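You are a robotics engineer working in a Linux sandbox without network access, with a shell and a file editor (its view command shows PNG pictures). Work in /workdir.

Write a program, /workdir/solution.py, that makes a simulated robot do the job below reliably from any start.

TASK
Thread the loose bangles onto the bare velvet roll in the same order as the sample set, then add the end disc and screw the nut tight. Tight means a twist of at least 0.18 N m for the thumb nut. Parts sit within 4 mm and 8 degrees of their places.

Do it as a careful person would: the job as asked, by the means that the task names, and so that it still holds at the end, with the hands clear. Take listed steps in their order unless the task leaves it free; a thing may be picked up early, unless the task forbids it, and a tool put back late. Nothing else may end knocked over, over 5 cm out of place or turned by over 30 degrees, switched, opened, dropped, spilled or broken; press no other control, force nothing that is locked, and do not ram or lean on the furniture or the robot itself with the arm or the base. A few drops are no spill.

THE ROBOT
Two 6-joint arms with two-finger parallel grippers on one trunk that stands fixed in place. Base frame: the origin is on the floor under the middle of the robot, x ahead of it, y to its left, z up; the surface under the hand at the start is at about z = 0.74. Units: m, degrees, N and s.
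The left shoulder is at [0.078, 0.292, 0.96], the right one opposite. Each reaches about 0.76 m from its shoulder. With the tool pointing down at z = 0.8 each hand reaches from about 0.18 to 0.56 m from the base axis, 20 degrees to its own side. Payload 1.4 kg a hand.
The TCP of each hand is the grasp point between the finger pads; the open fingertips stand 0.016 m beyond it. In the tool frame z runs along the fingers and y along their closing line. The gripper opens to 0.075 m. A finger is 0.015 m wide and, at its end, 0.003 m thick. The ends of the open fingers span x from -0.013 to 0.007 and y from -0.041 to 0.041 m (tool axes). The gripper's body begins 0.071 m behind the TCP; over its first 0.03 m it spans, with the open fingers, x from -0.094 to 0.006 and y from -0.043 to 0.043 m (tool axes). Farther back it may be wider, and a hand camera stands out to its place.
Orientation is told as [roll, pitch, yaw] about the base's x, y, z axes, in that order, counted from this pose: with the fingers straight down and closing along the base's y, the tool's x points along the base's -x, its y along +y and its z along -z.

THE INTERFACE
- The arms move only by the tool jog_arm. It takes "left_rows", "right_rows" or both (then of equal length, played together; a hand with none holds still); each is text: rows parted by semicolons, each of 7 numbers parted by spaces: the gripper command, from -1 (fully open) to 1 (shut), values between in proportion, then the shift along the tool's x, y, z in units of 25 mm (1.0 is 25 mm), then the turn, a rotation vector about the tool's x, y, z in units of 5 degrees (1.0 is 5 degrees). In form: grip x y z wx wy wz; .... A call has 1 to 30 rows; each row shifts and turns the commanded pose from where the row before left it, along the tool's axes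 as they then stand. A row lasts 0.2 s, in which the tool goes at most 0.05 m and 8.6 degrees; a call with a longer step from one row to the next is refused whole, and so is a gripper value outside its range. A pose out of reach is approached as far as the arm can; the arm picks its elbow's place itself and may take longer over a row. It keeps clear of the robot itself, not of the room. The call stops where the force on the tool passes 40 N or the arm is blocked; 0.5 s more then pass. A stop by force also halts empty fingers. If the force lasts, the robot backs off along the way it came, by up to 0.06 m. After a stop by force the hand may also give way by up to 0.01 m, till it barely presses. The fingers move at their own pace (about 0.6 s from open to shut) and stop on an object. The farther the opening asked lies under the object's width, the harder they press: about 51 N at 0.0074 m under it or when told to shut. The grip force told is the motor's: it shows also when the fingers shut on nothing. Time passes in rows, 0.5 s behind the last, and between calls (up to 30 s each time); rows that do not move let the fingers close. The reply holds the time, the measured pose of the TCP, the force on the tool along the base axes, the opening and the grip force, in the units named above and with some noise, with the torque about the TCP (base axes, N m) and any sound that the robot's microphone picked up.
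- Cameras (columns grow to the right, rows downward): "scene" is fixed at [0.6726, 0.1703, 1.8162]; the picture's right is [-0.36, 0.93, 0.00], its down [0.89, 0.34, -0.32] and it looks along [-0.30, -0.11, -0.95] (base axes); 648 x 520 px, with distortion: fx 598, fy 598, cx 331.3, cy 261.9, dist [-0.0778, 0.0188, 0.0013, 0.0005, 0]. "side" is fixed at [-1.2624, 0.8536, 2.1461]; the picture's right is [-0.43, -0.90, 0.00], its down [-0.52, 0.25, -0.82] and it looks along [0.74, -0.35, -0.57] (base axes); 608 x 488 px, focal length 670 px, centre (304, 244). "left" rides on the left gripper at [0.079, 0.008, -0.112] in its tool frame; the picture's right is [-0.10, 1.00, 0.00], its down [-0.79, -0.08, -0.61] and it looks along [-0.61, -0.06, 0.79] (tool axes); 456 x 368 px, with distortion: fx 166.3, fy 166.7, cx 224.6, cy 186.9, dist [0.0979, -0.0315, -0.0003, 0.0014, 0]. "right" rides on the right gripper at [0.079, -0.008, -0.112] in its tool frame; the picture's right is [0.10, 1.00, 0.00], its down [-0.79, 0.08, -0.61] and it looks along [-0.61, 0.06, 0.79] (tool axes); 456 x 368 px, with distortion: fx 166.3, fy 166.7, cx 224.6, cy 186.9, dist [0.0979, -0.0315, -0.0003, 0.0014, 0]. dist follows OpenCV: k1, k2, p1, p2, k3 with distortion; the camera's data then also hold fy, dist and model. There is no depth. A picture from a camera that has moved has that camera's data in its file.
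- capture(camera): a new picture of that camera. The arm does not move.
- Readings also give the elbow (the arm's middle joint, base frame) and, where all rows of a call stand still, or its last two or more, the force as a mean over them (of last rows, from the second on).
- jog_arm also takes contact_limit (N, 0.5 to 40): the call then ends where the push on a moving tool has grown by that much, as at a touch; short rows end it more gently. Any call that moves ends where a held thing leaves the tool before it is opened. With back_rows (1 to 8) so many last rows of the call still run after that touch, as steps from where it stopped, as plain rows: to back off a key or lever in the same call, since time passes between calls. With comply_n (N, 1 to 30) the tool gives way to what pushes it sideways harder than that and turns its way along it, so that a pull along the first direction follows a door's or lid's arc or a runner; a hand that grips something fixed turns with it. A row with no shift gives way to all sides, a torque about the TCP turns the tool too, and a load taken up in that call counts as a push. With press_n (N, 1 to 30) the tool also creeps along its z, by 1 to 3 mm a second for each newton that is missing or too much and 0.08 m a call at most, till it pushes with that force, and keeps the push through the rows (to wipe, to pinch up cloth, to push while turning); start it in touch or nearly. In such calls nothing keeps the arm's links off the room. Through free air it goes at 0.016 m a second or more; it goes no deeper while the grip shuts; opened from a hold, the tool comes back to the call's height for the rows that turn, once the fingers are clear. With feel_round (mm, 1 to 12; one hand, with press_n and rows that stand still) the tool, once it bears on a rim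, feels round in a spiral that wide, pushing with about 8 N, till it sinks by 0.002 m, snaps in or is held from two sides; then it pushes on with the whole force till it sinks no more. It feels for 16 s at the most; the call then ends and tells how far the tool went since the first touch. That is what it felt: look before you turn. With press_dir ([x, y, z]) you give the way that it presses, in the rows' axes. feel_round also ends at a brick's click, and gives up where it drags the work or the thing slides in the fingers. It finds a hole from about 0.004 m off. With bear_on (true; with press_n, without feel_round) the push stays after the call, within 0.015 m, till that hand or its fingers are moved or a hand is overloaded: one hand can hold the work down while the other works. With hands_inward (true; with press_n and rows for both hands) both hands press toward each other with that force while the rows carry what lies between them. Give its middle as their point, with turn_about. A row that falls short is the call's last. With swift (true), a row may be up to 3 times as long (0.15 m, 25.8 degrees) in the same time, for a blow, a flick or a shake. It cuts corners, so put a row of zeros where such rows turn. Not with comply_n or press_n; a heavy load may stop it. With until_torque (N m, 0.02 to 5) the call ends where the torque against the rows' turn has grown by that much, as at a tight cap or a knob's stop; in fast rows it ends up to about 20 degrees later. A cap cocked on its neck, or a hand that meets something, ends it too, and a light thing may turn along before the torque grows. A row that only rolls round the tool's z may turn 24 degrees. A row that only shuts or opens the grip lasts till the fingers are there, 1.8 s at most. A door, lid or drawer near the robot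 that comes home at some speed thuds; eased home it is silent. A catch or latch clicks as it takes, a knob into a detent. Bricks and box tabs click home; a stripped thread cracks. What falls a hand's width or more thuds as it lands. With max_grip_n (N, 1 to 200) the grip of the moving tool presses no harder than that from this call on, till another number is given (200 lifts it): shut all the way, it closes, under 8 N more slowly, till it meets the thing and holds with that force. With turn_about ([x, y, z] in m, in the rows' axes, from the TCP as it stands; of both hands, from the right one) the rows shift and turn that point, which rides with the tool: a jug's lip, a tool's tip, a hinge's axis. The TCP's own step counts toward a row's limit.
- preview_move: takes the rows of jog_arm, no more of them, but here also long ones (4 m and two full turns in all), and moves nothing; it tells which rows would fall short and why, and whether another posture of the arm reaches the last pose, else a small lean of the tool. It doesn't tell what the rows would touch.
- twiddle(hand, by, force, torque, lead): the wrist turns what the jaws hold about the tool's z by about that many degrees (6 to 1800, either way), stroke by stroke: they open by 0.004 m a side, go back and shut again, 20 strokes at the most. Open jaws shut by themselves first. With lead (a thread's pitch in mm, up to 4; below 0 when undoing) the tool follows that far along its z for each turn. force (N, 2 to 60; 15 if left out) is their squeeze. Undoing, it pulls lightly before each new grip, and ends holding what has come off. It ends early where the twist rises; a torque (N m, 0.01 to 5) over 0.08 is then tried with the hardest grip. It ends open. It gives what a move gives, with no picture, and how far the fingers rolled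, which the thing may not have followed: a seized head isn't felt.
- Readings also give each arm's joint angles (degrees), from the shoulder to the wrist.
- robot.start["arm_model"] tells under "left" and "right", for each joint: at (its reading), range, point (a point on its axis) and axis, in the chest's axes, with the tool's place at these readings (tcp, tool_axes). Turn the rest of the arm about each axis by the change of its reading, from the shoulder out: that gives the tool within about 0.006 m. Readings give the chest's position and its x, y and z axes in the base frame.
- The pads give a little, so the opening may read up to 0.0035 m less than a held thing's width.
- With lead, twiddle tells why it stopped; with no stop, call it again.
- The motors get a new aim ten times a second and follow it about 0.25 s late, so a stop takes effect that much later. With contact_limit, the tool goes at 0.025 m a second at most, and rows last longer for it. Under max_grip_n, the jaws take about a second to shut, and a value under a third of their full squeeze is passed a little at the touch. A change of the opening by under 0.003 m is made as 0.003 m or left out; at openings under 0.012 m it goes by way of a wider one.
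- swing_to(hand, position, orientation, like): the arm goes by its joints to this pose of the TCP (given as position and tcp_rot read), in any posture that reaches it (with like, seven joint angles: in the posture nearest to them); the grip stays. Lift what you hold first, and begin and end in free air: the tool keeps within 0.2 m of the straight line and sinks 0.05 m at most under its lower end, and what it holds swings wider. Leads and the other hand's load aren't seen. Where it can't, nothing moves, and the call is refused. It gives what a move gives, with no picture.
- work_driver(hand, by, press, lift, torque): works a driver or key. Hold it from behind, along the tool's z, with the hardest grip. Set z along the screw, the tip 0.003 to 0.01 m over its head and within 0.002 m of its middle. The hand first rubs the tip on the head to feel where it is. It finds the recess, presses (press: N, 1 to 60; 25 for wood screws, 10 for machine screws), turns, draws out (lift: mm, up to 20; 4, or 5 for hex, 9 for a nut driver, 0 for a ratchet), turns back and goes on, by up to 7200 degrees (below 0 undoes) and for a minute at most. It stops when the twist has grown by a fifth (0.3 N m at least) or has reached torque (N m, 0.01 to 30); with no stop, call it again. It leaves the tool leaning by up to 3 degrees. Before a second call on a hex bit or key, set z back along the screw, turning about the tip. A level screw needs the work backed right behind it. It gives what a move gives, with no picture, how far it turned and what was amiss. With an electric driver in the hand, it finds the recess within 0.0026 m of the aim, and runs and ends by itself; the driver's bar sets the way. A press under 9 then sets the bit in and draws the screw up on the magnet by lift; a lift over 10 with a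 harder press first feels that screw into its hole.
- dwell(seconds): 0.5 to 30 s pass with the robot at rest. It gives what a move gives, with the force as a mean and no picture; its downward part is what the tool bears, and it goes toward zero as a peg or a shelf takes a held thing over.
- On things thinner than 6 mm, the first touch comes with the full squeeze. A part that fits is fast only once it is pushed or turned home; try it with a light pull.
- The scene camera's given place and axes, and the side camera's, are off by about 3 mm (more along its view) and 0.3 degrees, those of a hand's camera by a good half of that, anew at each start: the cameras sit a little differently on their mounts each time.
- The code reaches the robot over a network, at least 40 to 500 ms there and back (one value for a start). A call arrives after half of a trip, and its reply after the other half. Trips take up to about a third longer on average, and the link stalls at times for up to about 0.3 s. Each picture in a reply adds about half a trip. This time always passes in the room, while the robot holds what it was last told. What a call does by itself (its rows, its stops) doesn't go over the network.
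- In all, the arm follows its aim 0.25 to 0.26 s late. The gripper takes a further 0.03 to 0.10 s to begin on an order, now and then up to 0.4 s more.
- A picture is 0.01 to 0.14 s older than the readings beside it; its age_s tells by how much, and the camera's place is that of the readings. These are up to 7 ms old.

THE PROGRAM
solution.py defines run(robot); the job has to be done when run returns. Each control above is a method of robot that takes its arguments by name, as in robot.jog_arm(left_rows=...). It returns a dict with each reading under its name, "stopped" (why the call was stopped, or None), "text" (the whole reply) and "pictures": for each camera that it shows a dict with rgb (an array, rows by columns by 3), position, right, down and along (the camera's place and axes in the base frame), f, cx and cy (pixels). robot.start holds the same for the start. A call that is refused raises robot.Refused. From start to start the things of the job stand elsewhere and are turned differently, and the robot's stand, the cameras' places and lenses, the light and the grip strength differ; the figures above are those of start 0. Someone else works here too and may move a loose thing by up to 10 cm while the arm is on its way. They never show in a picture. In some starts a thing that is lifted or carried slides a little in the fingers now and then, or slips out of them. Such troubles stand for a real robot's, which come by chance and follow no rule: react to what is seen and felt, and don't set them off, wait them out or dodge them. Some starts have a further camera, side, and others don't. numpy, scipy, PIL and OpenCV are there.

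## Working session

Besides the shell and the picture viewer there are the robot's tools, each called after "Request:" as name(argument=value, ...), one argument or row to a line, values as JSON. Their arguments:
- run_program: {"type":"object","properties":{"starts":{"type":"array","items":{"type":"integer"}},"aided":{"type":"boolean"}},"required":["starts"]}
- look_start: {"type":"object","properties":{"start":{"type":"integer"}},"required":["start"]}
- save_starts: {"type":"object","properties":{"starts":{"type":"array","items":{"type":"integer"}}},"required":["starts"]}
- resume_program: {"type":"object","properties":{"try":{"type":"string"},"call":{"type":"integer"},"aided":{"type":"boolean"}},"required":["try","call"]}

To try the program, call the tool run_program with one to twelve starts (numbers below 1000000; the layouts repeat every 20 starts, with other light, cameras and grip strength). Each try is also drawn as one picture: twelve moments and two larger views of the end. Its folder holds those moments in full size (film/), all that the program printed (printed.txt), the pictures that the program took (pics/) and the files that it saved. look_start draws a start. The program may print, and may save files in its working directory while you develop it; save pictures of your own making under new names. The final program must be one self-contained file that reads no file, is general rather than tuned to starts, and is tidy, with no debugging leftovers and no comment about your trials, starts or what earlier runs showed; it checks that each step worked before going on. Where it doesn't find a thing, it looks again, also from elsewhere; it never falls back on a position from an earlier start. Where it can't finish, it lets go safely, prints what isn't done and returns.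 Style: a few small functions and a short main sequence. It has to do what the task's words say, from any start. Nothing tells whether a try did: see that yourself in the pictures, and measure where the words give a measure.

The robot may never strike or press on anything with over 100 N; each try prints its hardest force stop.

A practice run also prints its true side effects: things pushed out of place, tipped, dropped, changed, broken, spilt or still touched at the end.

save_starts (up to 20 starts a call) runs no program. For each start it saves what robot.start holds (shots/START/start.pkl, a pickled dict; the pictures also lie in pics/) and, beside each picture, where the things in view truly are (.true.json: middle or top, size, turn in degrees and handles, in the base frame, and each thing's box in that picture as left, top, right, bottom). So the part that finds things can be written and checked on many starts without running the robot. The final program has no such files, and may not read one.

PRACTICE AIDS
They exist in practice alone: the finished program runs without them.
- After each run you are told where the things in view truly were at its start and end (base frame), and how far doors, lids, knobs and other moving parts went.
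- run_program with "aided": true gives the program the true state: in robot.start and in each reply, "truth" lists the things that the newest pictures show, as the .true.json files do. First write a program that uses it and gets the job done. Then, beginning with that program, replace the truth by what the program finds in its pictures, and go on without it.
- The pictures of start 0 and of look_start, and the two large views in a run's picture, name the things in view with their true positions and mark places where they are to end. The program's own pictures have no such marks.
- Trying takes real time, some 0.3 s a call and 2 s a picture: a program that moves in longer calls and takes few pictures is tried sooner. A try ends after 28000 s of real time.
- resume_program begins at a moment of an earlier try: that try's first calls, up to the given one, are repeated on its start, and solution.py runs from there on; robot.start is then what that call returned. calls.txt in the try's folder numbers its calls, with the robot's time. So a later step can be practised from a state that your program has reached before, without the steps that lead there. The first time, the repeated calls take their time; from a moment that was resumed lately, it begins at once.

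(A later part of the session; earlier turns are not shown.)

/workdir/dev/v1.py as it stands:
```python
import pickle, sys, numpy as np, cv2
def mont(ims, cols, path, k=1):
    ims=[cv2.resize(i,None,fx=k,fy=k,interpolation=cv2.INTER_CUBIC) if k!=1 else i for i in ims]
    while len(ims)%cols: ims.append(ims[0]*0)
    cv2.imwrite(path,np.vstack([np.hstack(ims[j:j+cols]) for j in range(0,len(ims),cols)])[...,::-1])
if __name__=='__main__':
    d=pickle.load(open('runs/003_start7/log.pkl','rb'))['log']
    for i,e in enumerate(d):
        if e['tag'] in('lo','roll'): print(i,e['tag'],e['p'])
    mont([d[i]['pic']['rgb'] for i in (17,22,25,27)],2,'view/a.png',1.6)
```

```bash
cd /workdir; cat src/50_arm.py
```

```text
# ---------------------------------------------------------------- arms

OPEN = 0.075
TRAVEL = 1.0  # height at which the hands pass over everything
RUN_UP = np.array([1.5, -2.5, -2.5, 3.0, 0, 0])  # degrees; more than the joints' friction holds back


Held = namedtuple("Held", "kind centre lean")  # a part's middle in the tool's frame, and the lean at which it is level


class Setback(Exception):
    """A step did not work, and may be tried again."""


class Arm:
    """One arm. Joint angles are as the motors read them; places and axes are true ones."""

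    def __init__(self, robot, side, world):
        self.robot, self.side, self.world = robot, side, world
        self.out = 1 if side == "left" else -1
        self.slot = np.arange(len(DOUBT)) + len(DOUBT) * (side == "right")
        self.chain = Chain(robot.start["arm_model"][side], np.array(robot.start["chest position"]))
        self.read(robot.start)
        (p, R), (eye, axes) = self.chain.pose(self.q), camera_pose(robot.start["pictures"][side])
        self.mount = R.T @ (eye - p), R.T @ axes
        self.aim, self.lag, self.gap = self.q, np.zeros(3), OPEN
        self.held = None
        self.other, self.parked = None, False

    def read(self, reply):
        self.reply = {key[len(self.side) + 1:]: value for key, value in reply.items() if key.startswith(self.side)}
        roll, pitch, yaw = self.reply["tcp_rot"]
        self.q = self.chain.angles(np.array(self.reply["position"]), tool_axes(yaw, -pitch, roll))

    def offsets(self, q, errors):
        reach = (apart(self.chain.pose(q)[0], self.chain.shoulder) - 0.35) / 0.15
        return errors[..., :6] + errors[..., 6:8] @ np.eye(6)[1:3] * reach[..., None]

    def true(self, q, errors=None):
        errors = self.world.state[self.slot] if errors is None else errors
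        p, R = self.chain.pose(q + self.offsets(q, errors))
        return p + errors[..., 8:11], R

    def camera(self, q, errors=None):
        errors = self.world.state[self.slot] if errors is None else errors
        p, R = self.true(q, errors)
        return p + apply(R, self.mount[0] + errors[..., 11:14]), R @ self.mount[1] @ turn(errors[..., 14:17])

    def angles(self, p, R):
        errors = self.world.state[self.slot]
        q = self.chain.angles(p - errors[8:11], R)
        return q - self.offsets(np.nan_to_num(q) - errors[:6], errors)

    def picture(self):
        return dict(self.robot.capture(camera=self.side)["pictures"][self.side], gap=self.reply["finger_gap"])

    def look(self):
        return View(self.picture(), self)

    def send(self, aims, **options):
        """Run through joint aims, in rows short enough for jog_arm; returns why it stopped, if it did."""
        aims = np.vstack([self.aim, aims]).clip(self.chain.low + 0.2, self.chain.high - 0.2)
        if np.isnan(aims).any():
            raise Setback("a pose is out of reach")
        counts = (abs(np.diff(aims, axis=0)) @ [1.5, 1.3, 1.2, 1, 1, 1] / 8.2).astype(int) + 1
        aims = np.vstack([self.aim] + [np.linspace(a, b, n + 1)[1:] for a, b, n in zip(aims, aims[1:], counts)])
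        p, R = self.chain.pose(aims[:31])
        back = R[:-1].transpose(0, 2, 1)
        rows = np.column_stack([np.full(len(back), 1 - 2 * self.gap / OPEN), apply(back, np.diff(p, axis=0)) / 0.025,
                                Rotation.from_matrix(back @ R[1:]).as_rotvec(degrees=True) / 5])
        text = ";".join(" ".join(f"{value:.5f}" for value in row) for row in rows)
        reply = self.robot.jog_arm(**{self.side + "_rows": text}, **options)
        self.read(reply)
        stopped, done = reply["stopped"], len(rows)
        self.aim = self.q if stopped else aims[done]
        if stopped and "left the tool" in stopped:  # a light grip is also told as lost; the next picture settles it
            stopped, done = None, np.linalg.norm(aims[:done] - self.q, axis=1).argmin()
        return stopped or (self.send(aims[done + 1:], **options) if done + 1 < len(aims) else None)

    def follow(self, aims):
        stopped = self.send(aims)
        if stopped:
            raise Setback(f"the {self.side} arm stopped: {stopped}")

    def settle(self, p, R):
        """Come down onto a pose with a run-up in each joint, so that friction leaves the same lag as last time."""
        self.follow(self.angles(p + self.lag, R) + np.array([1, 1, 0.6, 0.3, 0.1, 0, 0])[:, None] * RUN_UP)
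        here, axes = self.true(self.q)
        miss = p + R @ GRIP - here - axes @ GRIP
        self.lag = (self.lag + miss * (1 if np.linalg.norm(miss) > 0.002 else 0.5)).clip(-0.02, 0.02)
        dbg('settle', self, miss)

    def slide(self, by):
        """Shift the hand along a straight line."""
        p, R = self.true(self.q)
        self.follow(self.angles(p + np.linspace(0, 1, 5)[1:, None] * by, R))

    def grip(self, *gaps):
        """The fingers overshoot a long step, so a gentle grip is made in several."""
        for self.gap in gaps:
            self.send([self.aim] * 2)

    def column(self, p, R):
        """Joint angles from a pose straight up to the height of travel, leaning outward as far as the reach needs."""
        rise = np.maximum(TRAVEL - p[..., 2], 0)[..., None, None] * np.linspace(0, 1, 7)[:, None]
        tips = turn(np.cross(unit((p - self.chain.shoulder) * [1, 1, 0]), UP)[..., None, :], np.arange(0, 60, 2.5))
        q = self.angles(p[..., None, None, :] + rise[..., None] * UP, (tips @ R[..., None, :, :])[..., None, :, :, :])
        least = np.argmax(self.chain.margin(q) > 2, axis=-1)
        return np.take_along_axis(q, least[..., None, None], axis=-2)[..., 0, :]

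    def visit(self, p, R, alone=True):
        """Up, across and down to a pose; as a rule once the other arm is out of the way."""
        if alone and not self.other.parked:
            self.other.park()
        self.parked = False
        here, axes = self.true(self.q)
        near = np.linalg.norm(p - here) < 0.02 and Rotation.from_matrix(axes.T @ R).magnitude() < 0.3
        self.follow([self.angles(p, R)] if near else np.vstack([self.column(here, axes), self.column(p, R)[::-1]]))

    def park(self):
        rest = self.column(np.array([0.2, 0.52 * self.out, TRAVEL + 0.01]), tool_axes(30 * self.out, 0))
        self.follow(np.vstack([self.column(*self.true(self.q)), rest[-1]]))
        self.parked = True


# ---------------------------------------------------------------- planning

GRIP = np.array([0.001, 0, 0.012])  # the point of the tool that goes onto a part's axis
TIP = np.array([0.007, 0, 0.016])  # the fingers' lowest corner
FINGER = [(-0.009, 0.0395, 0.012, 0.004), (0.003, 0.0395, 0.012, 0.004), (-0.02, 0.044, -0.01, 0.009), (0, 0.044, -0.01, 0.008),
          (-0.04, 0.046, -0.03, 0.01), (-0.005, 0.046, -0.035, 0.012), (-0.075, 0.05, -0.06, 0.016),
          (-0.04, 0.05, -0.06, 0.016), (-0.005, 0.05, -0.06, 0.016), (-0.07, 0.02, -0.098, 0.028), (-0.02, 0.02, -0.098, 0.028)]
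HAND = np.array([(x, side * y, z, r) for x, y, z, r in FINGER for side in (1, -1)]
                + [(0.04, 0, -0.12, 0.025), (0.085, 0, -0.12, 0.026), (-0.044, 0, -0.166, 0.045)])  # balls that fill the hand
HOVER = 0.04
YAWS, LEANS = np.arange(-100.0, 101, 10), np.arange(4.0, 33, 4)


def hand_balls(arm, q):
    """Centres and radii of balls that fill the hand and the wrist at joint angles `q`."""
    q = np.nan_to_num(q)
    p, R = arm.true(q)
    motor = p + apply(R, arm.chain.wrist + apply(turn(UP, -q[..., 5]), -0.055 * X))
    centres = [p[..., None, :] + HAND[:, :3] @ np.swapaxes(R, -1, -2), motor[..., None, :]]
    return np.concatenate(centres, axis=-2), np.append(HAND[:, 3], 0.04)


def clearance(arm, q, skip=None):
    """Room round the hand at joint angles `q`: to the robot's platform and the stands, and to the loose parts."""
    balls, radii = hand_balls(arm, q)

    def beside(place, radius, top):
        return np.maximum(apart(balls, place) - radius, balls[..., 2] - top)

    fixed = [np.linalg.norm((np.abs(balls) - [0.16, 0.44, 0.852]).clip(0), axis=-1)]
    for thing in arm.world.stands.values():
        fixed.append(beside(thing.place, 0.056, BOARD + BASE_TOP) + 0.008)
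        if thing is not skip:
            fixed.append(beside(thing.place, 0.031, BOARD + 0.193))
    if "sample" in arm.world.stands:
        fixed += [beside(arm.world.stands["sample"].place + [-0.062, y, 0], 0.012, BOARD + 0.045) + 0.008 for y in (-0.025, 0, 0.025)]
    loose = [beside(thing.place, SHAPES[thing.kind].corner[:, 0].max(), thing.place[2] + 0.015)
             for thing in arm.world.things if thing is not skip]
    return [(np.min(gaps + [balls[..., 0] * 0 + 1], axis=0) - radii).min(-1) for gaps in (fixed, loose)]


def merit(arm, p, R, skip=None, rise=HOVER):
    """How good these poses are, to be reached from straight above; far below zero where they will not do."""
    q = np.concatenate([arm.angles(p, R)[..., None, :], arm.column(p + rise * UP, R)], axis=-2)
    margin = np.minimum(arm.chain.margin(q[..., 0, :]), arm.chain.margin(arm.angles(p + rise * UP, R)))
    fixed, loose = (gaps.min(-1) for gaps in clearance(arm, q, skip))
    value = np.minimum(margin, 12) / 12 + np.minimum(fixed, 0.025) * 100 + np.minimum(loose, 0.008) * 200 - abs(q[..., 0, 5]) / 150
    return value - 100 * ((margin < 2.5) | (arm.chain.margin(q).min(-1) < 1) | (fixed < 0.002))


def holding(kind, centre, axis, R):
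    """Where the tool stands when it holds a part, with the fingertips just off the ground."""
    slope = abs(R[..., 2, 1]) * 0.01
    up = dict(ruby=0.004, nut=0.002).get(kind, 0.0008) + slope - HEIGHT[kind] / 2 - apply(R, TIP - GRIP) @ axis
    return centre - apply(R, GRIP) + up[..., None] * axis


def grasps(arm, kind, centre, axis=UP, skip=None, rise=HOVER):
    """For each lean, the best orientation in which to hold a part at this place, and its merit."""
    R = frame(axis) @ tool_axes(heading(centre - arm.chain.shoulder) + YAWS, LEANS[:, None])
    value = merit(arm, holding(kind, centre, axis, R), R, skip, rise) - 2 * abs(R[..., 2, 1])
    return R[np.arange(len(R)), value.argmax(1)], value.max(1)


def plan_pick(arms, kind, centre, axis=UP, skip=None):
    """Merit, arm and orientation for taking a part; if at all possible such that this hand can put it on the roll."""
    options = []
    for arm in arms:
        roll = arm.world.stands["roll"]
        R, here = grasps(arm, kind, centre, axis, skip)
        there = grasps(arm, kind, roll.place + (STUD_TOP - 0.04 * (kind in BANGLES)) * UP, UP, roll, 0.05)[1]
        value = here + np.maximum(there, -20) - abs(LEANS - 16) / 20
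        options.append((value.max(), arm, R[value.argmax()]))
    return max(options, key=lambda option: option[0])


def plan_carry(arm, centre, skip=None, rise=HOVER):
    """Merit and yaw for holding the part in the hand level at this place."""
    yaws = heading(centre - arm.chain.shoulder) + YAWS
    R = tool_axes(yaws, arm.held.lean)
    value = merit(arm, centre - apply(R, arm.held.centre), R, skip, rise)
    return value.max(), yaws[value.argmax()]


def plan_watch(arm, p, R):
    """Merit and pose for the other hand, to see the top of the roll across this hand's line of sight."""
    other, top = arm.other, arm.world.stands["roll"].place + ROLL_TOP * UP
    axes = tool_axes(heading(top - other.chain.shoulder) + YAWS, 28.0)
    backs = np.arange(0.12, 0.26, 0.02)[:, None]
    places = top + 0.07 * UP - backs[..., None] * unit(axes[..., 2] * [1, 1, 0])
    axes = np.broadcast_to(axes, (*places.shape, 3))
    mine, radii = hand_balls(arm, arm.angles(p + np.array([0, 0.03, 0.06])[:, None] * UP, R))
    theirs = hand_balls(other, other.angles(places, axes))[0][..., None, None, :]
    gap = (np.linalg.norm(theirs - mine, axis=-1) - radii - radii[:, None, None]).min((-1, -2, -3))
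    across = abs(unit(axes[..., 2] * [1, 1, 0]) @ R[:, 1])
    value = merit(other, places, axes, rise=0) + 6 * across - 15 * backs - 100 * ((gap < 0.035) | (across < 0.6))
    best = np.unravel_index(value.argmax(), value.shape)
    return value[best], places[best], axes[best]
```

```bash
cd /workdir; cat src/60_job.py; cat dev/x_tol.py dev/dbg.py dev/rec.py dev/build.sh dev/o.sh dev/sh.py
```

```text
# ---------------------------------------------------------------- finding things

TOUR = [(0.27, 0.42, 10), (0.45, 0.42, 75), (0.40, 0.42, -40), (0.47, 0.25, -80),
        (0.36, 0.24, 35), (0.27, 0.20, -10), (0.44, 0.08, -95), (0.27, 0.04, -15)]


def tour(arms, shift):
    """Pictures from all over the table; `shift` gives other points of view."""
    shots = []
    for arm in sorted(arms, key=lambda arm: arm.parked):
        for x, y, yaw in TOUR:
            place = np.array([x + 0.02 * shift, arm.out * (y + 0.05 * shift), TRAVEL])
            arm.visit(place, tool_axes(arm.out * (yaw + 12 * shift), 0))
            shots.append((arm, arm.picture()))
    return shots


def calibrate(world, shots):
    """Learn the arms' errors from the coloured bangles, which show plainly even in a wrongly placed picture."""
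    for arm, picture in shots:
        view = View(picture, arm)
        sights = [sight for sight in loose_parts(view, ["green"]) if sight.kind in HUES and sight.quality > 0.68]
        world.take_in(arm, view, world.match(sights, 0.1))
    world.things.clear()


def map_stands(world, shots):
    for kind in {"roll", "sample"} - set(world.stands):
        seen = []
        for arm, picture in shots:
            view = View(picture, arm)
            view.screens = []
            sights = [recognise_stand(view, kind, guess) for guess in stand_guesses(view)]
            seen += [(sight, arm, view) for sight in sights if sight.quality > 0.45]
        if seen:
            support = [sum(b.quality - 0.4 for b, _, _ in seen if apart(a.centre, b.centre) < 0.015) + a.quality for a, _, _ in seen]
            sight, arm, view = seen[np.argmax(support)]
            world.stands[kind] = Thing(world, sight)
            world.take_in(arm, view, {world.stands[kind]: sight})


def map_parts(world, shots):
    world.things.clear()
    for arm, picture in shots:
        view = View(picture, arm)
        world.take_in(arm, view, world.match(loose_parts(view), 0.05))


def survey(arms):
    """Learn the arms' errors, and put the stands and the loose parts on the map."""
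    world = arms[0].world
    for shift in (0, 1, -1):
        shots = tour(arms, shift)
        calibrate(world, shots)
        map_stands(world, shots)
        if len(world.stands) == 2:
            return map_parts(world, shots)
    raise Setback("the roll or the sample set is not in sight")


def side_views(arms, thing):
    """Poses from which a stand shows from the side, the best first."""
    options = []
    for arm in arms:
        R = tool_axes(heading(thing.place - arm.chain.shoulder) + YAWS, 32.0)
        p = thing.place + 0.14 * UP - 0.085 * unit(R[..., 2] * [1, 1, 0])
        options += [(value, arm, *pose) for value, *pose in zip(merit(arm, p, R), p, R) if value > -50]
    return [option[1:] for option in sorted(options, key=lambda option: -option[0])]


def find_stand(view, kind):
    """A stand as it shows in this picture; if it has been moved, the map is put right."""
    world = view.world
    thing = world.stands[kind]
    view.screens = [screen for screen in view.screens if apart(screen[1], thing.place) > 0 or screen[1][2] > BOARD + 0.05]
    sight = recognise_stand(view, kind, thing.place, world.stack, sway=1)
    if sight.quality < 0.5:
        others = [recognise_stand(view, kind, guess, world.stack) for guess in stand_guesses(view) if apart(guess, thing.place) < 0.12]
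        sight = max([sight] + others, key=lambda sight: sight.quality)
    if sight.quality < 0.4:
        raise Setback(f"the {kind} does not show")
    if apart(sight.centre, thing.place) > 0.005:
        thing.put(sight.centre)
    return sight


def readings(arms, kind):
    """The bangles on a stand, as read from one side after another."""
    thing = arms[0].world.stands[kind]
    for first in (0, 4, 8, 2, 6):
        for arm, p, R in side_views(arms, thing)[first:first + 1]:
            arm.visit(p, R)
            view = arm.look()
            try:
                sight = find_stand(view, kind)
            except Setback:
                continue
            dbg('read', view, sight, read_stack(view, sight.centre, sight.axis))
            yield read_stack(view, sight.centre, sight.axis)


def read_sample(arms):
    """The order of the sample set, once two readings agree."""
    seen = []
    for order in readings(arms, "sample"):
        if order and order in seen:
            return order
        seen.append(order)
    raise Setback("the sample set cannot be read")


# ---------------------------------------------------------------- taking and carrying parts

SQUEEZE = dict(disc=(0.063, 0.054), nut=(0.034, 0.023))


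def inspect(arm, thing, R):
    """Hover over a part and look at it and its neighbours; what is not there is taken off the map."""
    world = arm.world
    arm.visit(holding(thing.kind, thing.place, thing.axis, R) + HOVER * UP, R)
    view = arm.look()
    pairs = world.match(loose_parts(view, known=[recognise_tilted(view, thing.kind, thing.place)]), 0.05)
    for other, sight in pairs.items():
        if apart(other.place, sight.centre) > 0.01:
            other.put(sight.centre)
    thing.loosen(0.003)
    world.take_in(arm, view, pairs)
    thing.checked = thing in pairs
    dbg('inspect', view, pairs.get(thing), thing)
    if not thing.checked:
        world.things.remove(thing)
    return thing.checked and pairs[thing].kind == thing.kind


def candidates(world, kind):
    """Parts taken to be of this kind; else those of which the map has more than the set needs."""
    surplus = Counter(thing.kind for thing in world.things) + Counter(world.stack) - Counter(world.parts)
    return ([thing for thing in world.things if thing.kind == kind]
            or [thing for thing in world.things if surplus[thing.kind] and not thing.checked])


def find_part(arms, kind):
    """A part of this kind, seen from close by; where none is found, the table is searched from other places."""
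    world = arms[0].world
    for shift in (1, -1, 0, None):
        for _ in range(8):
            plans = [(*plan_pick(arms, thing.kind, thing.place, thing.axis, thing), thing) for thing in candidates(world, kind)]
            plans = [plan for plan in plans if plan[0] > -50]
            if not plans:
                break
            _, arm, R, thing = max(plans, key=lambda plan: plan[0] + 10 * min(plan[3].votes[kind], 0.3))
            if inspect(arm, thing, R) and thing.kind == kind:
                return thing
        if shift is not None:
            map_parts(world, tour(arms, shift))
    raise Setback(f"no {kind} part is found within reach")


def pick(arms, thing):
    """Take a part from outside with a light grip, and lift it; returns the arm that holds it."""
    world, kind = thing.world, thing.kind
    value, arm, R = plan_pick(arms, kind, thing.place, thing.axis, thing)
    if value < -50:
        raise Setback(f"the {kind} part is out of reach")
    tilt = frame(thing.axis).T @ R
    arm.visit(holding(kind, thing.place, thing.axis, R) + HOVER * UP, R)
    for rise in (0.022, 0.006, 0):
        R = frame(thing.axis) @ tilt
        arm.settle(holding(kind, thing.place, thing.axis, R) + rise * thing.axis, R)
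        view = arm.look()
        sight = Sight(kind, *fit(view, SHAPES[kind], thing.place, thing.axis, slack=0.005, sway=1 if kind == "nut" else 5))
        dbg('track', view, sight, thing)
        if sight.quality < 0.4 or apart(sight.centre, thing.place) > 0.008:
            raise Setback(f"the {kind} part is not where it was")
        thing.loosen(0.001)
        world.take_in(arm, view, {thing: sight})
    dbg('grip', arm, thing)
    p, R = view.tool
    arm.held = Held(kind, R.T @ (thing.place - p) * [1, 0, 1], np.degrees(np.arcsin(-R[:, 0] @ thing.axis)))
    arm.grip(*SQUEEZE.get(kind, (0.0655, 0.0618, 0.0582)))
    world.things.remove(thing)
    world.vacated.append(thing.place)
    arm.slide(HOVER * UP)
    see_held(arm, arm.look())
    return arm


def held_part(arm, shift=0.0, tip=0.0):
    """Shape, middle and axis of the part in the hand; a bangle gives in the grip."""
    (p, R), (kind, centre, lean) = arm.true(arm.q), arm.held
    shape = SHAPES[kind].squeezed(R[:, 1], min(1, arm.reply["finger_gap"] / 0.062) if kind in BANGLES else 1)
    return shape, p + R @ (centre + shift), R @ tool_axes(0, lean + tip)[2]


def see_held(arm, view):
    """Measure how the part sits in the fingers; returns its middle."""
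    (p, R), kind = arm.true(arm.q), arm.held.kind
    fits = [fit(view, *held_part(arm), slack=0.003, sway=0.5 if kind == "nut" else 3)]
    if fits[0][2] < 0.5:
        fits += [fit(view, *held_part(arm, shift, tip), slack=0.005) for shift in (0.004 * X, -0.004 * X, 0.004 * UP) for tip in (-15, 0, 15)]
    middle, axis, quality = max(fits, key=lambda found: found[2])
    dbg('held', view, Sight(kind, middle, axis, quality), arm)
    if quality < 0.35:
        raise Setback(f"the {kind} part is not in the fingers")
    arm.held = Held(kind, R.T @ (middle - p), np.degrees(np.arcsin(-R[:, 0] @ axis)))
    return middle


def let_go(arm):
    arm.grip(OPEN)
    arm.held = None
    arm.slide(0.03 * UP)


def free_spots(world):
    """Clear places on the board, between the roll and the parts that lie on it; nearest to the robot's middle first."""
    roll = world.stands["roll"].place
    ends = [thing.place for thing in world.things + [world.stands["sample"]]] + world.vacated
    spots = np.array([roll + (end - roll) * share for end in ends for share in np.linspace(0.3, 1, 8)])
    room = np.min([apart(spots, thing.place) - (0.08 if thing.kind in HEIGHT else 0.12)
                   for thing in world.things + list(world.stands.values())], axis=0)
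    spots = spots[room > 0] * [1, 1, 0] + BOARD * UP
    return spots[np.argsort(apart(spots, np.array([0.33, 0, 0])))]


def set_down(arm):
    """Lay the part in the hand on a clear place from which it can go onto the roll."""
    world, kind = arm.world, arm.held.kind
    for spot in free_spots(world) + HEIGHT[kind] / 2 * UP:
        value, yaw = plan_carry(arm, spot)
        if value > -50 and plan_pick([arm, arm.other], kind, spot)[0] > -5:
            R = tool_axes(yaw, arm.held.lean)
            p = spot - R @ arm.held.centre
            arm.visit(p + HOVER * UP, R)
            see_held(arm, arm.look())
            for rise in (0.015, 0.004, 0):
                arm.settle(p + rise * UP, R)
            world.things.append(Thing(world, Sight(kind, spot, UP, 0)))
            world.things[-1].votes[kind] = 1
            return let_go(arm)
    raise Setback(f"there is no clear place for the {kind} part")


# ---------------------------------------------------------------- putting parts on the roll

def roll_top(view, last):
    """The roll itself, without the loosely seated parts on it; where its top is hidden, it keeps its last lean."""
    world = view.world
    last, sway = (last, 0.2) if last else (find_stand(view, "roll"), 1)
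    view.screens = [screen for screen in view.screens if screen[1][2] > BOARD + 0.05 or apart(screen[1], last.centre) > 0.05]
    if world.stack:
        high = sum(HEIGHT[kind] for kind in world.stack) + 0.011 * ("disc" in world.stack)
        view.screens.append((tube(8, 33, high * 1000), last.centre + (BASE_TOP + high / 2) * last.axis, last.axis))
    return Sight("roll", *fit(view, stand(), last.centre, last.axis, slack=0.003, sway=sway, plain=False))


def offsets(arm):
    """Again and again: where the part in the hand is from the top of the roll.

    A camera is sure only across its line of sight, so the two hands' cameras are taken together.
    """
    own = other = None
    while True:
        view, across = arm.look(), arm.other.look()
        middle = see_held(arm, view)
        view.screens.append(held_part(arm))
        own = roll_top(view, own)
        (p, R), screens = arm.true(arm.q), across.screens
        tips = [p + R @ [-0.003, side * (view.gap / 2 + 0.003), 0.016] for side in (1, -1)]
        across.screens = screens + [held_part(arm)] + [(FINGER_SHAPE, tip, -R[:, 2]) for tip in tips]
        other = roll_top(across, other)
        tops = [roll.centre + ROLL_TOP * roll.axis for roll in (own, other)]
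        across.screens = screens + [(FINGER_SHAPE, tip + tops[1] - tops[0], -R[:, 2]) for tip in tips]
        shape, _, axis = held_part(arm)
        beside, _, quality = fit(across, shape, middle + tops[1] - tops[0], axis, slack=0.004, sway=2)
        weights = []
        for eye, top in zip((view.eye, across.eye), tops):
            ray = unit(top - eye)
            level = unit(np.cross(ray, UP))
            weights.append(np.outer(level, level) + 0.03 * (np.eye(3) - 0.9 * np.outer(ray, ray)))
        miss = np.linalg.solve(sum(weights), weights[0] @ (middle - tops[0]) + weights[1] @ (beside - tops[1]))
        dbg('lower', view, own, miss, middle - tops[0], across, other, beside, quality, arm)
        if min(own.quality, other.quality, quality) < 0.3:
            raise Setback(f"the {arm.held.kind} part and the roll do not show together")
        yield miss


def centre_over(arm, yaw, height, within):
    """Bring the part in the hand onto the roll's axis, at this height over its top, with the other hand watching."""
    R = tool_axes(yaw, arm.held.lean)
    p = arm.world.stands["roll"].place + (ROLL_TOP + height) * UP - R @ arm.held.centre
    value, *pose = plan_watch(arm, p, R)
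    dbg('watch', value, yaw, heading(pose[1][:, 2]), apart(pose[0], p))
    if value < -50:
        raise Setback("the other hand cannot watch the roll")
    arm.visit(p + HOVER * UP, R)
    arm.other.visit(*pose, alone=False)
    for step, miss in zip(range(14), offsets(arm)):
        if np.hypot(*(miss - SHIFT)[:2]) < within * (1 + step / 14) and abs(miss[2] - height) < 0.0025:
            return
        (here, axes), R = arm.true(arm.q), tool_axes(yaw, arm.held.lean)
        arm.settle(here + (axes - R) @ arm.held.centre - miss + (height + 0.015 * (step == 0)) * UP + SHIFT, R)
    raise Setback(f"the {arm.held.kind} part cannot be centred over the roll")


def fetch(arms, kind, height):
    """Get a part into a hand that can bring it to this height on the roll; returns that arm and its yaw there."""
    roll = arms[0].world.stands["roll"]
    for _ in range(3):
        arm = pick(arms, find_part(arms, kind))
        value, yaw = plan_carry(arm, roll.place + height * UP, roll, 0.06)
        if value > -50:
            return arm, yaw
        set_down(arm)
    raise Setback(f"no hand can bring the {kind} part to the roll")


def thread(arms, kind):
    world = arms[0].world
    seat = BASE_TOP + sum(HEIGHT[part] for part in world.stack)
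    bottoms = np.array([0.195, 0.185, 0.176, 0.168, 0.162, 0.156, 0.150, 0.142, 0.134, 0.126])
    heights = np.unique(np.maximum(bottoms, seat + 0.003))[::-1] + HEIGHT[kind] / 2
    arm, yaw = fetch(arms, kind, heights[-1])
    lower(arm, yaw, heights)
    let_go(arm)
    world.stack += (kind,)
    if world.stack not in readings([arm, arm.other], "roll"):
        raise Setback(f"the {kind} bangle has not gone down the roll")


def start_up(arms):
    """Lift both hands away from whatever stands before them, and park them."""
    for arm in arms:
        if arm.true(arm.q)[0][2] < TRAVEL - 0.01:
            arm.slide([-0.025, 0, 0.03])
        arm.park()
SHIFT=np.zeros(3)
def run(robot):
    global SHIFT
    world = World()
    arms = [Arm(robot, side, world) for side in ("left", "right")]
    arms[0].other, arms[1].other = arms[::-1]
    start_up(arms); survey(arms)
    world.parts=('gold','teal','pearl','blue','green')*2+('ruby','disc','nut')
    offs=[(0,0),(0,0),(0,0),(0,0),(0,0),(1.2,0),(-1.2,0),(0,1.2),(2,0),(-2,0)]
    for kind,off in zip(world.parts,offs):
        print('=====',kind,off)
        arm,yaw=fetch(arms,kind,.15); SHIFT=turn(UP,yaw)@[*off,0]/1000
        centre_over(arm,yaw,-.0065+HEIGHT[kind]/2,.0006)
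        arm.grip(OPEN); v=arm.other.look(); dbg('pic',v); r=_true('bare',np.zeros(3)); t=_true(kind,np.array(r['centre'])); print('RESULT',t['centre'],t['tilt'],r['centre'])
        if t['centre'][2]>.89: return
        let_go(arm); world.stack+=(kind,); v=arm.other.look(); s=find_stand(v,'roll'); dbg('read',v,s,read_stack(v,s.centre,s.axis))
    for a in arms: a.park()


# ======== DEV ONLY: debugging hook ========
_EXTRA=[]; _G={}
def _mm(v): return '(%s)'%' '.join('%+.1f'%x for x in np.asarray(v)*1000)
def _true(name,near):
    T=[t for e in _LOG[-2:][::-1] for t in (e['truth'] or []) if name in t['name']]
    return min(T,key=lambda t:round(np.linalg.norm(np.array(t['centre'])-near)/.2)) if name=='bare' and T else min(T,key=lambda t:np.linalg.norm(np.array(t['centre'])-near)) if T else None
def _tr(name,near):
    t=_true(name,near); return '' if t is None else 'T%s tilt %d'%(_mm(near-t['centre']),t['tilt'])
def _note(v):
    e=v.entry; e.setdefault('state',v.state); e['stack']=v.world.stack; e['stands']={k:t.place for k,t in v.world.stands.items()}; return e['note']
_look=Arm.look
def _look2(self):
    v=_look(self); v.entry=_LOG[-1]; v.state=self.world.state[:34].copy(); _note(v); return v
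Arm.look=_look2
def _item(N,shape,c,ax): N.setdefault('items',[]).append((shape.corner*1000,shape.squeeze,c,ax))
def dbg(what,*a):
    if a and isinstance(a[0],View): v=a[0]; N=_note(v)
    if what=='read': N['read']=tuple(a[1]); _item(N,stand(*(v.world.stack if a[1].kind=='roll' else FULL)),*a[1][1:3]); print('read',a[1].kind,'q%.2f'%a[1].quality,' '.join(a[2]))
    elif what in('inspect','track'):
        s,t=a[1:]; N[what]=s and tuple(s)
        if s: _item(N,SHAPES[s.kind],s.centre,s.axis)
        print(what,v.entry['side'],t.kind,t.place.round(3),'tilt %.0f'%angle(t.axis,UP),*(['none'] if s is None else [s.kind,'q%.2f'%s.quality,'d',_mm(s.centre-t.place),'tilt %.0f'%angle(s.axis,UP)]),_tr(t.kind,t.place),_G.pop('miss',''))
    elif what=='grip':
        arm,t=a; p,R=arm.true(arm.q); print('grip miss',_mm(p-holding(t.kind,t.place,t.axis,R)))
    elif what=='settle': arm,miss=a; _G['miss']='m'+_mm(turn(UP,-arm.q[0]).dot(-miss))
    elif what=='held':
        s,arm=a[1:]; p,R=v.tool; N['held']=tuple(s); _item(N,held_part(arm)[0],s.centre,s.axis)
        N['msg']='q%.2f in%s L%.1f/%.0f g%.1f'%(s.quality,_mm(R.T@(s.centre-p)),np.degrees(np.arcsin(-R[:,0]@s.axis)),np.degrees(np.arcsin(R[:,1]@s.axis)),v.gap*1000)
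        if apart(s.centre,v.world.stands['roll'].place)>.03 or s.quality<.35: print('held',s.kind,N['msg'],_tr(s.kind,s.centre))
    elif what=='lower':
        own,miss,m1,v2,other,beside,q,arm=a[1:]; N2=_note(v2); _item(N,stand(),*own[1:3]); _item(N2,stand(),*other[1:3]); sh,_,ax=held_part(arm); _item(N2,sh,beside,ax)
        y=unit(v.tool[1][:,1]*[1,1,0]); F=np.array([np.cross(y,UP),y,UP]); k=arm.held.kind; t=_true(k,beside); r=_true('bare',own.centre); extra=''; N['miss']=miss
        if t and r: N['true']=np.array(t['centre'])-r['centre']+(.09-ROLL_TOP)*UP; extra='TRUE%s %d/%d'%(_mm(F@N['true']),t['tilt'],r['tilt'])
        print('  low',_mm(F@miss),extra,'own%+.1f'%((F@m1)[0]*1000),'q%.2f/%.2f/%.2f'%(own.quality,other.quality,q),N['msg'],_G.pop('miss',''))
    elif what!='pic': print(what,*(np.round(x,3) if isinstance(x,(float,np.ndarray)) else x for x in a))


# ======== DEV ONLY: recording wrapper ========
import pickle as _pickle, builtins as _b, traceback as _tb, time as _time
np.set_printoptions(precision=4,suppress=True,linewidth=220)
_OUT=open('out.txt','w'); _LOG=[]; _N=[0,0.]
def print(*a,**k): _b.print('[%d|%d|%.0f]'%(_N[0],len(_LOG),_N[1]),*a,file=_OUT,flush=True)
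class _Rec:
    def __init__(s,robot): s._r=robot; s.start=robot.start; s.Refused=robot.Refused; s.last=dict(robot.start); s.truth=robot.start.get('truth')
    def __getattr__(s,name):
        f=getattr(s._r,name)
        def call(**k):
            r=f(**k); _N[0]+=1
            if r.get('truth') is not None: s.truth=r['truth']
            if name=='capture':
                _LOG.append(dict(call=_N[0],side=k['camera'],pic=r['pictures'][k['camera']],truth=r.get('truth'),read={a:b for a,b in s.last.items() if a.startswith(('left','right'))},note={}))
            else: s.last=r; _N[1]=r.get('time_s',0)
            if r.get('stopped'): print('STOPPED',r['stopped'])
            for l in r.get('text','').split('\n'):
                if l.startswith('heard'): print(l)
            return r
        return call
_run=run
def run(robot):
    rec=_Rec(robot); t0=_time.process_time()
    try: _run(rec)
    except Exception: print(_tb.format_exc())
    finally:
        print('cpu',_time.process_time()-t0); _pickle.dump(dict(log=_LOG,start=robot.start,extra=globals().get('_EXTRA')),open('log.pkl','wb'))
#!/bin/bash
# usage: build.sh file...   (dev build with recorder)
cd /workdir; cat "$@" dev/rec.py > solution.py; python3 -m py_compile solution.py
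#!/bin/bash
for r in "$@"; do echo "## $r"; grep -v -e '^  File' -e '^    ' -e '^$' -e Traceback /workdir/runs/$r/out.txt | cut -c1-200; done
"""sh.py RUN idxlist [half=60] [k=3] [-n]: crops with the fits noted at run time (half>150: whole picture)"""
from off import *
run=sys.argv[1]; D,W,A=setup(run); idx=eval(sys.argv[2]); args=[a for a in sys.argv[3:] if a[0]!='-']; s=int(args[0]) if args else 60; k=float(args[1]) if len(args)>1 else 3; ims=[]
for i in idx:
    e=D['log'][i]; v=vw(D,W,A,i); items=[]
    for corner,sq,c,ax in e['note'].get('items',[]):
        sh=Shape(*corner); sh.squeeze=sq; items.append((sh,c,ax,''))
    cx,cy=228,165
    if items: _,c,ax,_=max(items,key=lambda t:t[1][2]); cx,cy=v.pixel(c+(.12*ax if c[2]<.76 and len(items[0][0].corner)>7 else 0)).clip(s,[456-s,368-s]).astype(int)
    box=None if s>150 else (cx-s,cx+s,cy-s,cy+s)
    im=draw(v,items if '-n' not in sys.argv else [],k,box).copy(); cv2.putText(im,str(i),(4,16),0,.6,(255,255,0),2); ims.append(im)
mont(ims,max(1,1700//ims[0].shape[1]),'view/a.png')
```

```bash
cd /workdir; cat dev/x_fr.py; ls -la --time-style=full-iso runs | tail -22; ls runs/022_start203 runs/008_start0; dev/o.sh 022_start203 | tail -32; cat dev/off.py
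```

```text
FRICTION=np.array([.35,1.0,1.2,.75,.7,.5])
class Arm:
    def __init__(self,robot,side):
        self.robot,self.side,self.out=robot,side,{'left':1,'right':-1}[side]
        self.chain=Chain(robot.start['arm_model'][side],np.array(robot.start['chest position']))
        self.read(robot.start); self.aim=self.q.copy(); self.gap=.075; self.sag=np.zeros(6); self.friction=FRICTION.copy(); self.way=np.zeros(6)
    def read(self,reply):
        roll,pitch,yaw=reply[self.side+'_tcp_rot']
        self.q=self.chain.angles(np.array(reply[self.side+'_position']),tool_axes(yaw,-pitch,roll)); self.reply=reply
    def send(self,aims,**options):
        aims=np.vstack([self.aim,aims]); steps=(np.abs(np.diff(aims,axis=0))@[1.5,1.3,1.2,1,1,1]/8.2).astype(int)+1
        aims=np.vstack([aims[0]]+[np.linspace(a,b,n+1)[1:] for a,b,n in zip(aims,aims[1:],steps)]); p,R=self.chain.pose(aims)
        back=R[:-1].transpose(0,2,1)
        rows=np.column_stack([np.full(len(back),1-2*self.gap/.075),apply(back,np.diff(p,axis=0))/.025,Rotation.from_matrix(back@R[1:]).as_rotvec(degrees=True)/5])
        for i in range(0,len(rows),30):
            self.read(self.robot.jog_arm(**{self.side+'_rows':';'.join(' '.join('%.5f'%v for v in r) for r in rows[i:i+30])},**options))
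            if self.reply['stopped']: self.aim=self.q.copy(); return False
        self.aim=aims[-1]; return True
    def go(self,goal,tag=''):
        q0=self.q.copy(); d=goal-q0; way=np.where(abs(d)>.04,np.sign(d),self.way); lead=self.sag+self.friction*way
        ok=self.send(np.clip([q0+lead,goal+lead],self.chain.low+.3,self.chain.high-.3))
        _EXTRA.append((self.side,tag,q0,goal,self.aim.copy(),self.q.copy(),self.reply['time_s']))
        miss=self.aim-lead-self.q; turned=(way!=self.way)&(abs(d)<3)
        self.friction+=turned*miss*way/2; self.sag+=np.where(turned,miss/2,miss); self.way=way
        return ok
    def upright(self,p,yaw,lean=0,roll=0):
        q=self.chain.angles(np.array(p,float),tool_axes(yaw,np.arange(lean,70.),roll)); return q[np.argmax(self.chain.margin(q)>4)]
    def park(self): self.go(self.upright([.2,self.out*.52,1.01],self.out*30),'park')
    def look(self,tag): self.robot.capture(camera=self.side); _LOG[-1]['note']=dict(tag=tag,q=self.q,way=self.way)
_EXTRA=[]
TOUR=[(.27,.40,10,0,0),(.42,.42,-30,6,0),(.40,.25,35,8,10),(.27,.22,-10,0,0),(.42,.10,-75,4,-8),(.27,.04,-15,0,0)]

def run(robot):
    a=Arm(robot,'left'); q=a.chain.angles(np.array([.40,.05,.96]),tool_axes(-36,16)); a.send([q])
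    def log(j): _EXTRA.append((j,a.aim.copy(),a.q.copy(),np.array(a.reply['left_joint angles'])[[0,1,3,4,5,6]]))
    for k in range(8): a.send([a.aim]); log(9)
    for j in(0,2,3):
        for d in ([.1]*24+[-.1]*24)*(2 if j==3 else 1):
            aim=a.aim.copy(); aim[j]+=d; a.send([aim]); log(j)
    p,R=a.chain.pose(a.aim)
    for z in list(range(0,-30,-1))+list(range(-30,0)): a.send([a.chain.angles(p+UP*z/1000,R)]); log(8)
drwxr-xr-x  4 agent agent 4096 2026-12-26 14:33:43.428942481 +0000 014_start107
drwxr-xr-x  4 agent agent 4096 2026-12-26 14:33:48.632942671 +0000 014_start112
drwxr-xr-x  4 agent agent 4096 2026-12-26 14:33:53.284942841 +0000 014_start116
drwxr-xr-x  4 agent agent 4096 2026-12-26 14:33:58.412943029 +0000 014_start117
drwxr-xr-x  4 agent agent 4096 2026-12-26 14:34:03.432943212 +0000 014_start118
drwxr-xr-x  4 agent agent 4096 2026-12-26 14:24:47.400922890 +0000 015_start106
drwxr-xr-x  4 agent agent 4096 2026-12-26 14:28:29.248930998 +0000 016_start106
drwxr-xr-x  4 agent agent 4096 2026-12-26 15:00:02.081000180 +0000 017_start203
drwxr-xr-x  4 agent agent 4096 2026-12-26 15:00:14.017000616 +0000 017_start206
drwxr-xr-x  4 agent agent 4096 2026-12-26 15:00:13.941000613 +0000 017_start207
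drwxr-xr-x  4 agent agent 4096 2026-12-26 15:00:15.105000656 +0000 017_start212
drwxr-xr-x  4 agent agent 4096 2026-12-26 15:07:32.633016647 +0000 018_start200
drwxr-xr-x  4 agent agent 4096 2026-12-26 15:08:12.937018120 +0000 018_start203
drwxr-xr-x  4 agent agent 4096 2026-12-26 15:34:33.825075900 +0000 019_start200
drwxr-xr-x  4 agent agent 4096 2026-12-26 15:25:21.809055724 +0000 019_start203
drwxr-xr-x  4 agent agent 4096 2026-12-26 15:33:55.897074514 +0000 019_start209
drwxr-xr-x  4 agent agent 4096 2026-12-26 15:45:40.817100278 +0000 020_start200
drwxr-xr-x  4 agent agent 4096 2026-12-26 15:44:28.273097627 +0000 020_start203
drwxr-xr-x  4 agent agent 4096 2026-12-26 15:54:17.881119176 +0000 021_start200
drwxr-xr-x  4 agent agent 4096 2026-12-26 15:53:14.005116842 +0000 021_start203
drwxr-xr-x  4 agent agent 4096 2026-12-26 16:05:18.393143318 +0000 022_start200
drwxr-xr-x  4 agent agent 4096 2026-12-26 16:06:33.421146060 +0000 022_start203
runs/008_start0:
calls.txt
film
film.png
log.pkl
out.txt
pics
printed.txt
solution.py

runs/022_start203:
calls.txt
film
film.png
log.pkl
out.txt
pics
printed.txt
solution.py
[117|46|276] watch 8.51 26.984 -57.913 0.16
[124|48|300]   low (-2.8 -1.3 +33.2) TRUE(-2.7 -0.9 +33.0) 3/0 own-1.1 q0.75/0.77/0.66 q0.78 in(+1.6 +0.7 +15.0) L27.5/2 g58.4 
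[127|50|302]   low (-1.3 +6.7 +20.8) TRUE(-2.2 +6.7 +22.0) 3/0 own-0.5 q0.77/0.77/0.67 q0.75 in(+1.7 +0.8 +14.7) L27.7/2 g58.4 m(-2.5 +4.2 +6.5)
[130|52|305]   low (+0.8 -0.1 -0.2) TRUE(+0.0 +0.0 +1.0) 3/0 own+1.5 q0.74/0.72/0.67 q0.72 in(+2.1 +0.7 +13.8) L28.0/3 g58.4 m(+0.8 +0.2 -0.1)
[133|54|308]   low (-0.6 +1.2 -4.9) TRUE(-1.3 +1.8 -4.0) 3/0 own-1.1 q0.75/0.72/0.58 q0.63 in(+2.4 +0.3 +13.1) L28.3/3 g58.4 m(-0.6 +1.3 -4.1)
[136|56|310]   low (+2.3 -0.1 +3.6) TRUE(+1.3 +0.4 +5.0) 3/0 own+2.4 q0.75/0.74/0.71 q0.75 in(+2.0 +0.7 +14.4) L28.5/2 g58.4 m(+1.9 -0.5 +3.8)
[139|58|313]   low (-1.3 -0.8 -2.4) TRUE(-2.7 -0.9 -1.0) 3/0 own-1.4 q0.73/0.74/0.60 q0.70 in(+1.6 +0.9 +14.7) L26.8/2 g58.4 m(-1.7 -0.7 -2.1)
[142|60|315]   low (+0.1 +0.6 +2.2) TRUE(-0.9 +0.5 +3.0) 3/0 own+0.9 q0.71/0.74/0.68 q0.74 in(+1.7 +0.7 +14.7) L27.2/2 g58.4 m(+0.8 +0.6 +2.9)
[145|62|318]   low (+0.5 +0.5 -2.1) TRUE(+0.0 +0.0 -1.0) 3/0 own+1.3 q0.74/0.73/0.67 q0.73 in(+1.5 +0.8 +14.9) L26.7/2 g58.4 m(+0.2 +0.4 -1.7)
[147|63|319] RESULT [0.527, -0.066, 0.789] 0 [0.528, -0.065, 0.841]
[150|64|322] read roll q0.66 gold teal
[150|64|322] ===== pearl (0, 0)
[155|65|340] inspect right pearl [ 0.498 -0.365  0.755] tilt 0 pearl q0.58 d (-1.6 -1.3 +1.7) tilt 4 T(-3.9 -0.3 -0.7) tilt 0 
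[158|66|346] track right pearl [ 0.498 -0.365  0.755] tilt 0 pearl q0.54 d (-0.5 -0.7 +0.9) tilt 1 T(-3.9 -0.3 -0.7) tilt 0 m(+2.6 +0.1 -2.0)
[160|67|348] track right pearl [ 0.498 -0.366  0.756] tilt 0 pearl q0.57 d (-0.3 +0.1 -0.3) tilt 1 T(-4.1 -0.7 -0.3) tilt 0 m(+1.2 +1.3 +0.4)
[162|68|351] track right pearl [ 0.498 -0.366  0.755] tilt 0 pearl q0.57 d (-0.3 -0.4 +0.2) tilt 2 T(-4.2 -0.6 -0.5) tilt 0 m(+0.3 +0.3 -0.9)
[162|68|351] grip miss (+0.4 +0.4 -1.0)
[165|68|354] STOPPED stopped in row 2 (right hand): the held thing left the tool; the commanded pose is now the measured one
[168|69|356] held pearl q0.59 in(+0.9 +0.8 +13.3) L24.7/-0 g57.6 T(-2.7 +1.1 +0.4) tilt 1
[168|69|356] watch 8.511 26.983 -57.934 0.16
[174|71|376]   low (-2.7 -0.4 +30.2) TRUE(-1.3 -0.4 +30.0) 1/0 own+0.9 q0.75/0.76/0.58 q0.68 in(+0.3 +0.6 +14.7) L24.6/-0 g57.6 
[177|73|379]   low (-3.7 +4.6 +11.6) TRUE(-3.1 +5.0 +12.0) 1/0 own-1.3 q0.76/0.72/0.65 q0.70 in(+0.4 +0.5 +14.5) L25.0/-0 g57.6 m(-5.6 +2.5 -2.0)
[180|75|381]   low (+0.8 -2.5 +1.4) TRUE(+0.4 -1.3 +3.0) 1/0 own+3.4 q0.71/0.72/0.59 q0.66 in(+0.1 +0.4 +15.4) L25.1/1 g57.6 m(+0.6 -1.8 +3.0)
[183|77|384]   low (-0.2 +1.2 -4.0) TRUE(+0.5 +0.9 -3.0) 1/0 own+2.7 q0.71/0.70/0.57 q0.65 in(+0.3 +0.6 +15.4) L25.6/-1 g57.6 m(+0.5 +0.9 -2.5)
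[186|79|386]   low (+0.5 +1.0 +2.3) TRUE(+0.5 +0.9 +3.0) 2/0 own+2.7 q0.70/0.73/0.57 q0.71 in(+0.2 +0.6 +14.7) L24.7/-0 g57.6 m(-0.1 +0.5 +3.6)
[189|81|389]   low (-1.1 +0.4 -3.1) TRUE(+0.5 +0.9 -2.0) 1/0 own+2.9 q0.73/0.70/0.54 q0.59 in(+0.1 +0.7 +15.8) L25.4/-1 g57.6 m(+0.2 +0.6 -1.4)
[192|83|391]   low (+1.9 -1.2 -0.4) TRUE(+1.8 -0.9 +1.0) 2/0 own+4.3 q0.73/0.73/0.58 q0.64 in(+0.1 +0.4 +15.6) L25.3/1 g57.6 m(+0.4 -0.9 +1.4)
[195|85|394]   low (-1.0 -0.3 -3.8) TRUE(+0.0 +0.0 -3.0) 2/0 own+3.4 q0.71/0.70/0.54 q0.63 in(-0.2 +0.9 +16.4) L25.3/-1 g57.6 m(+0.5 -0.6 -2.7)
[198|87|396]   low (+0.7 -1.0 -0.1) TRUE(+0.9 -0.5 +2.0) 2/0 own+2.9 q0.73/0.72/0.56 q0.63 in(+0.5 +0.3 +15.2) L25.8/1 g57.6 m(-0.6 -0.3 +2.2)
[201|89|399]   low (+0.2 +0.3 +0.1) TRUE(+0.5 +0.9 +1.0) 2/0 own+1.7 q0.72/0.71/0.57 q0.65 in(+0.8 +0.5 +14.2) L25.6/0 g57.6 m(+0.1 -0.0 +0.8)
[203|90|401] RESULT [0.528, -0.064, 0.898] 19 [0.528, -0.065, 0.841]
[203|90|401] cpu 62.681520501
import pickle,sys,glob,time
for f in ('10_geometry','20_shapes','30_vision','40_world'): exec(open(f'/workdir/src/{f}.py').read())
sys.path.insert(0,'/workdir/dev')
from v1 import mont
np.set_printoptions(precision=4,suppress=True,linewidth=220)
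exec(open('/workdir/src/50_arm.py').read())
class _R:
    def __init__(s,start): s.start=start
class OArm(Arm):
    def __init__(s,start,side,world): super().__init__(_R(start),side,world)
    def view(s,pic,gap=.075):
        v=View(dict(pic,gap=gap),s); return v
def setup(run):
    D=load(run); W=World(); A={h:OArm(D['start'],h,W) for h in('left','right')}
    if isinstance(D['extra'],dict) and 'state' in D['extra']: W.state=D['extra']['state'][:34].copy()
    return D,W,A
def vw(D,W,A,i):
    e=D['log'][i]
    if 'state' in e: W.state[:34]=e['state']
    return A[e['side']].view(e['pic'],e['read'][e['side']+'_finger_gap'])
def load(run): return pickle.load(open(f'/workdir/runs/{run}/log.pkl','rb'))
def kind_of(name):
    for k in list(HEIGHT)+['sample','roll']:
        if k in name: return k
def truths(T):
    return [(kind_of(t['name']),np.array([*t['centre'][:2],np.mean(t['foot_top_z']) if kind_of(t['name']) in HEIGHT else t['foot_top_z'][0]]),t['tilt']) for t in T if kind_of(t['name'])]
def draw(v,items,k=2,box=None):
    im=cv2.resize((v.rgb-12).astype(np.uint8),None,fx=k,fy=k,interpolation=cv2.INTER_CUBIC)
    for shape,c,ax,txt in items:
        P,T,W,sh=edges(v,shape,c,ax)
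        if len(P):
            for (x,y),w in zip((v.pixel(c+P)+.5)*k-.5,W): cv2.circle(im,(int(x*16),int(y*16)),10 if k<5 else 24,(255,0,0) if w>.5 else (0,255,255),-1,cv2.LINE_AA,4)
        x,y=np.int32((v.pixel(c)+.5)*k).clip(-999,9999); cv2.putText(im,txt,(int(x)+8,int(y)),0,.5,(255,255,0),1,cv2.LINE_AA)
    return im if box is None else im[int(box[2]*k):int(box[3]*k),int(box[0]*k):int(box[1]*k)]
def hue0(c): return c[0]-c[1],c[2]-c[1]
```

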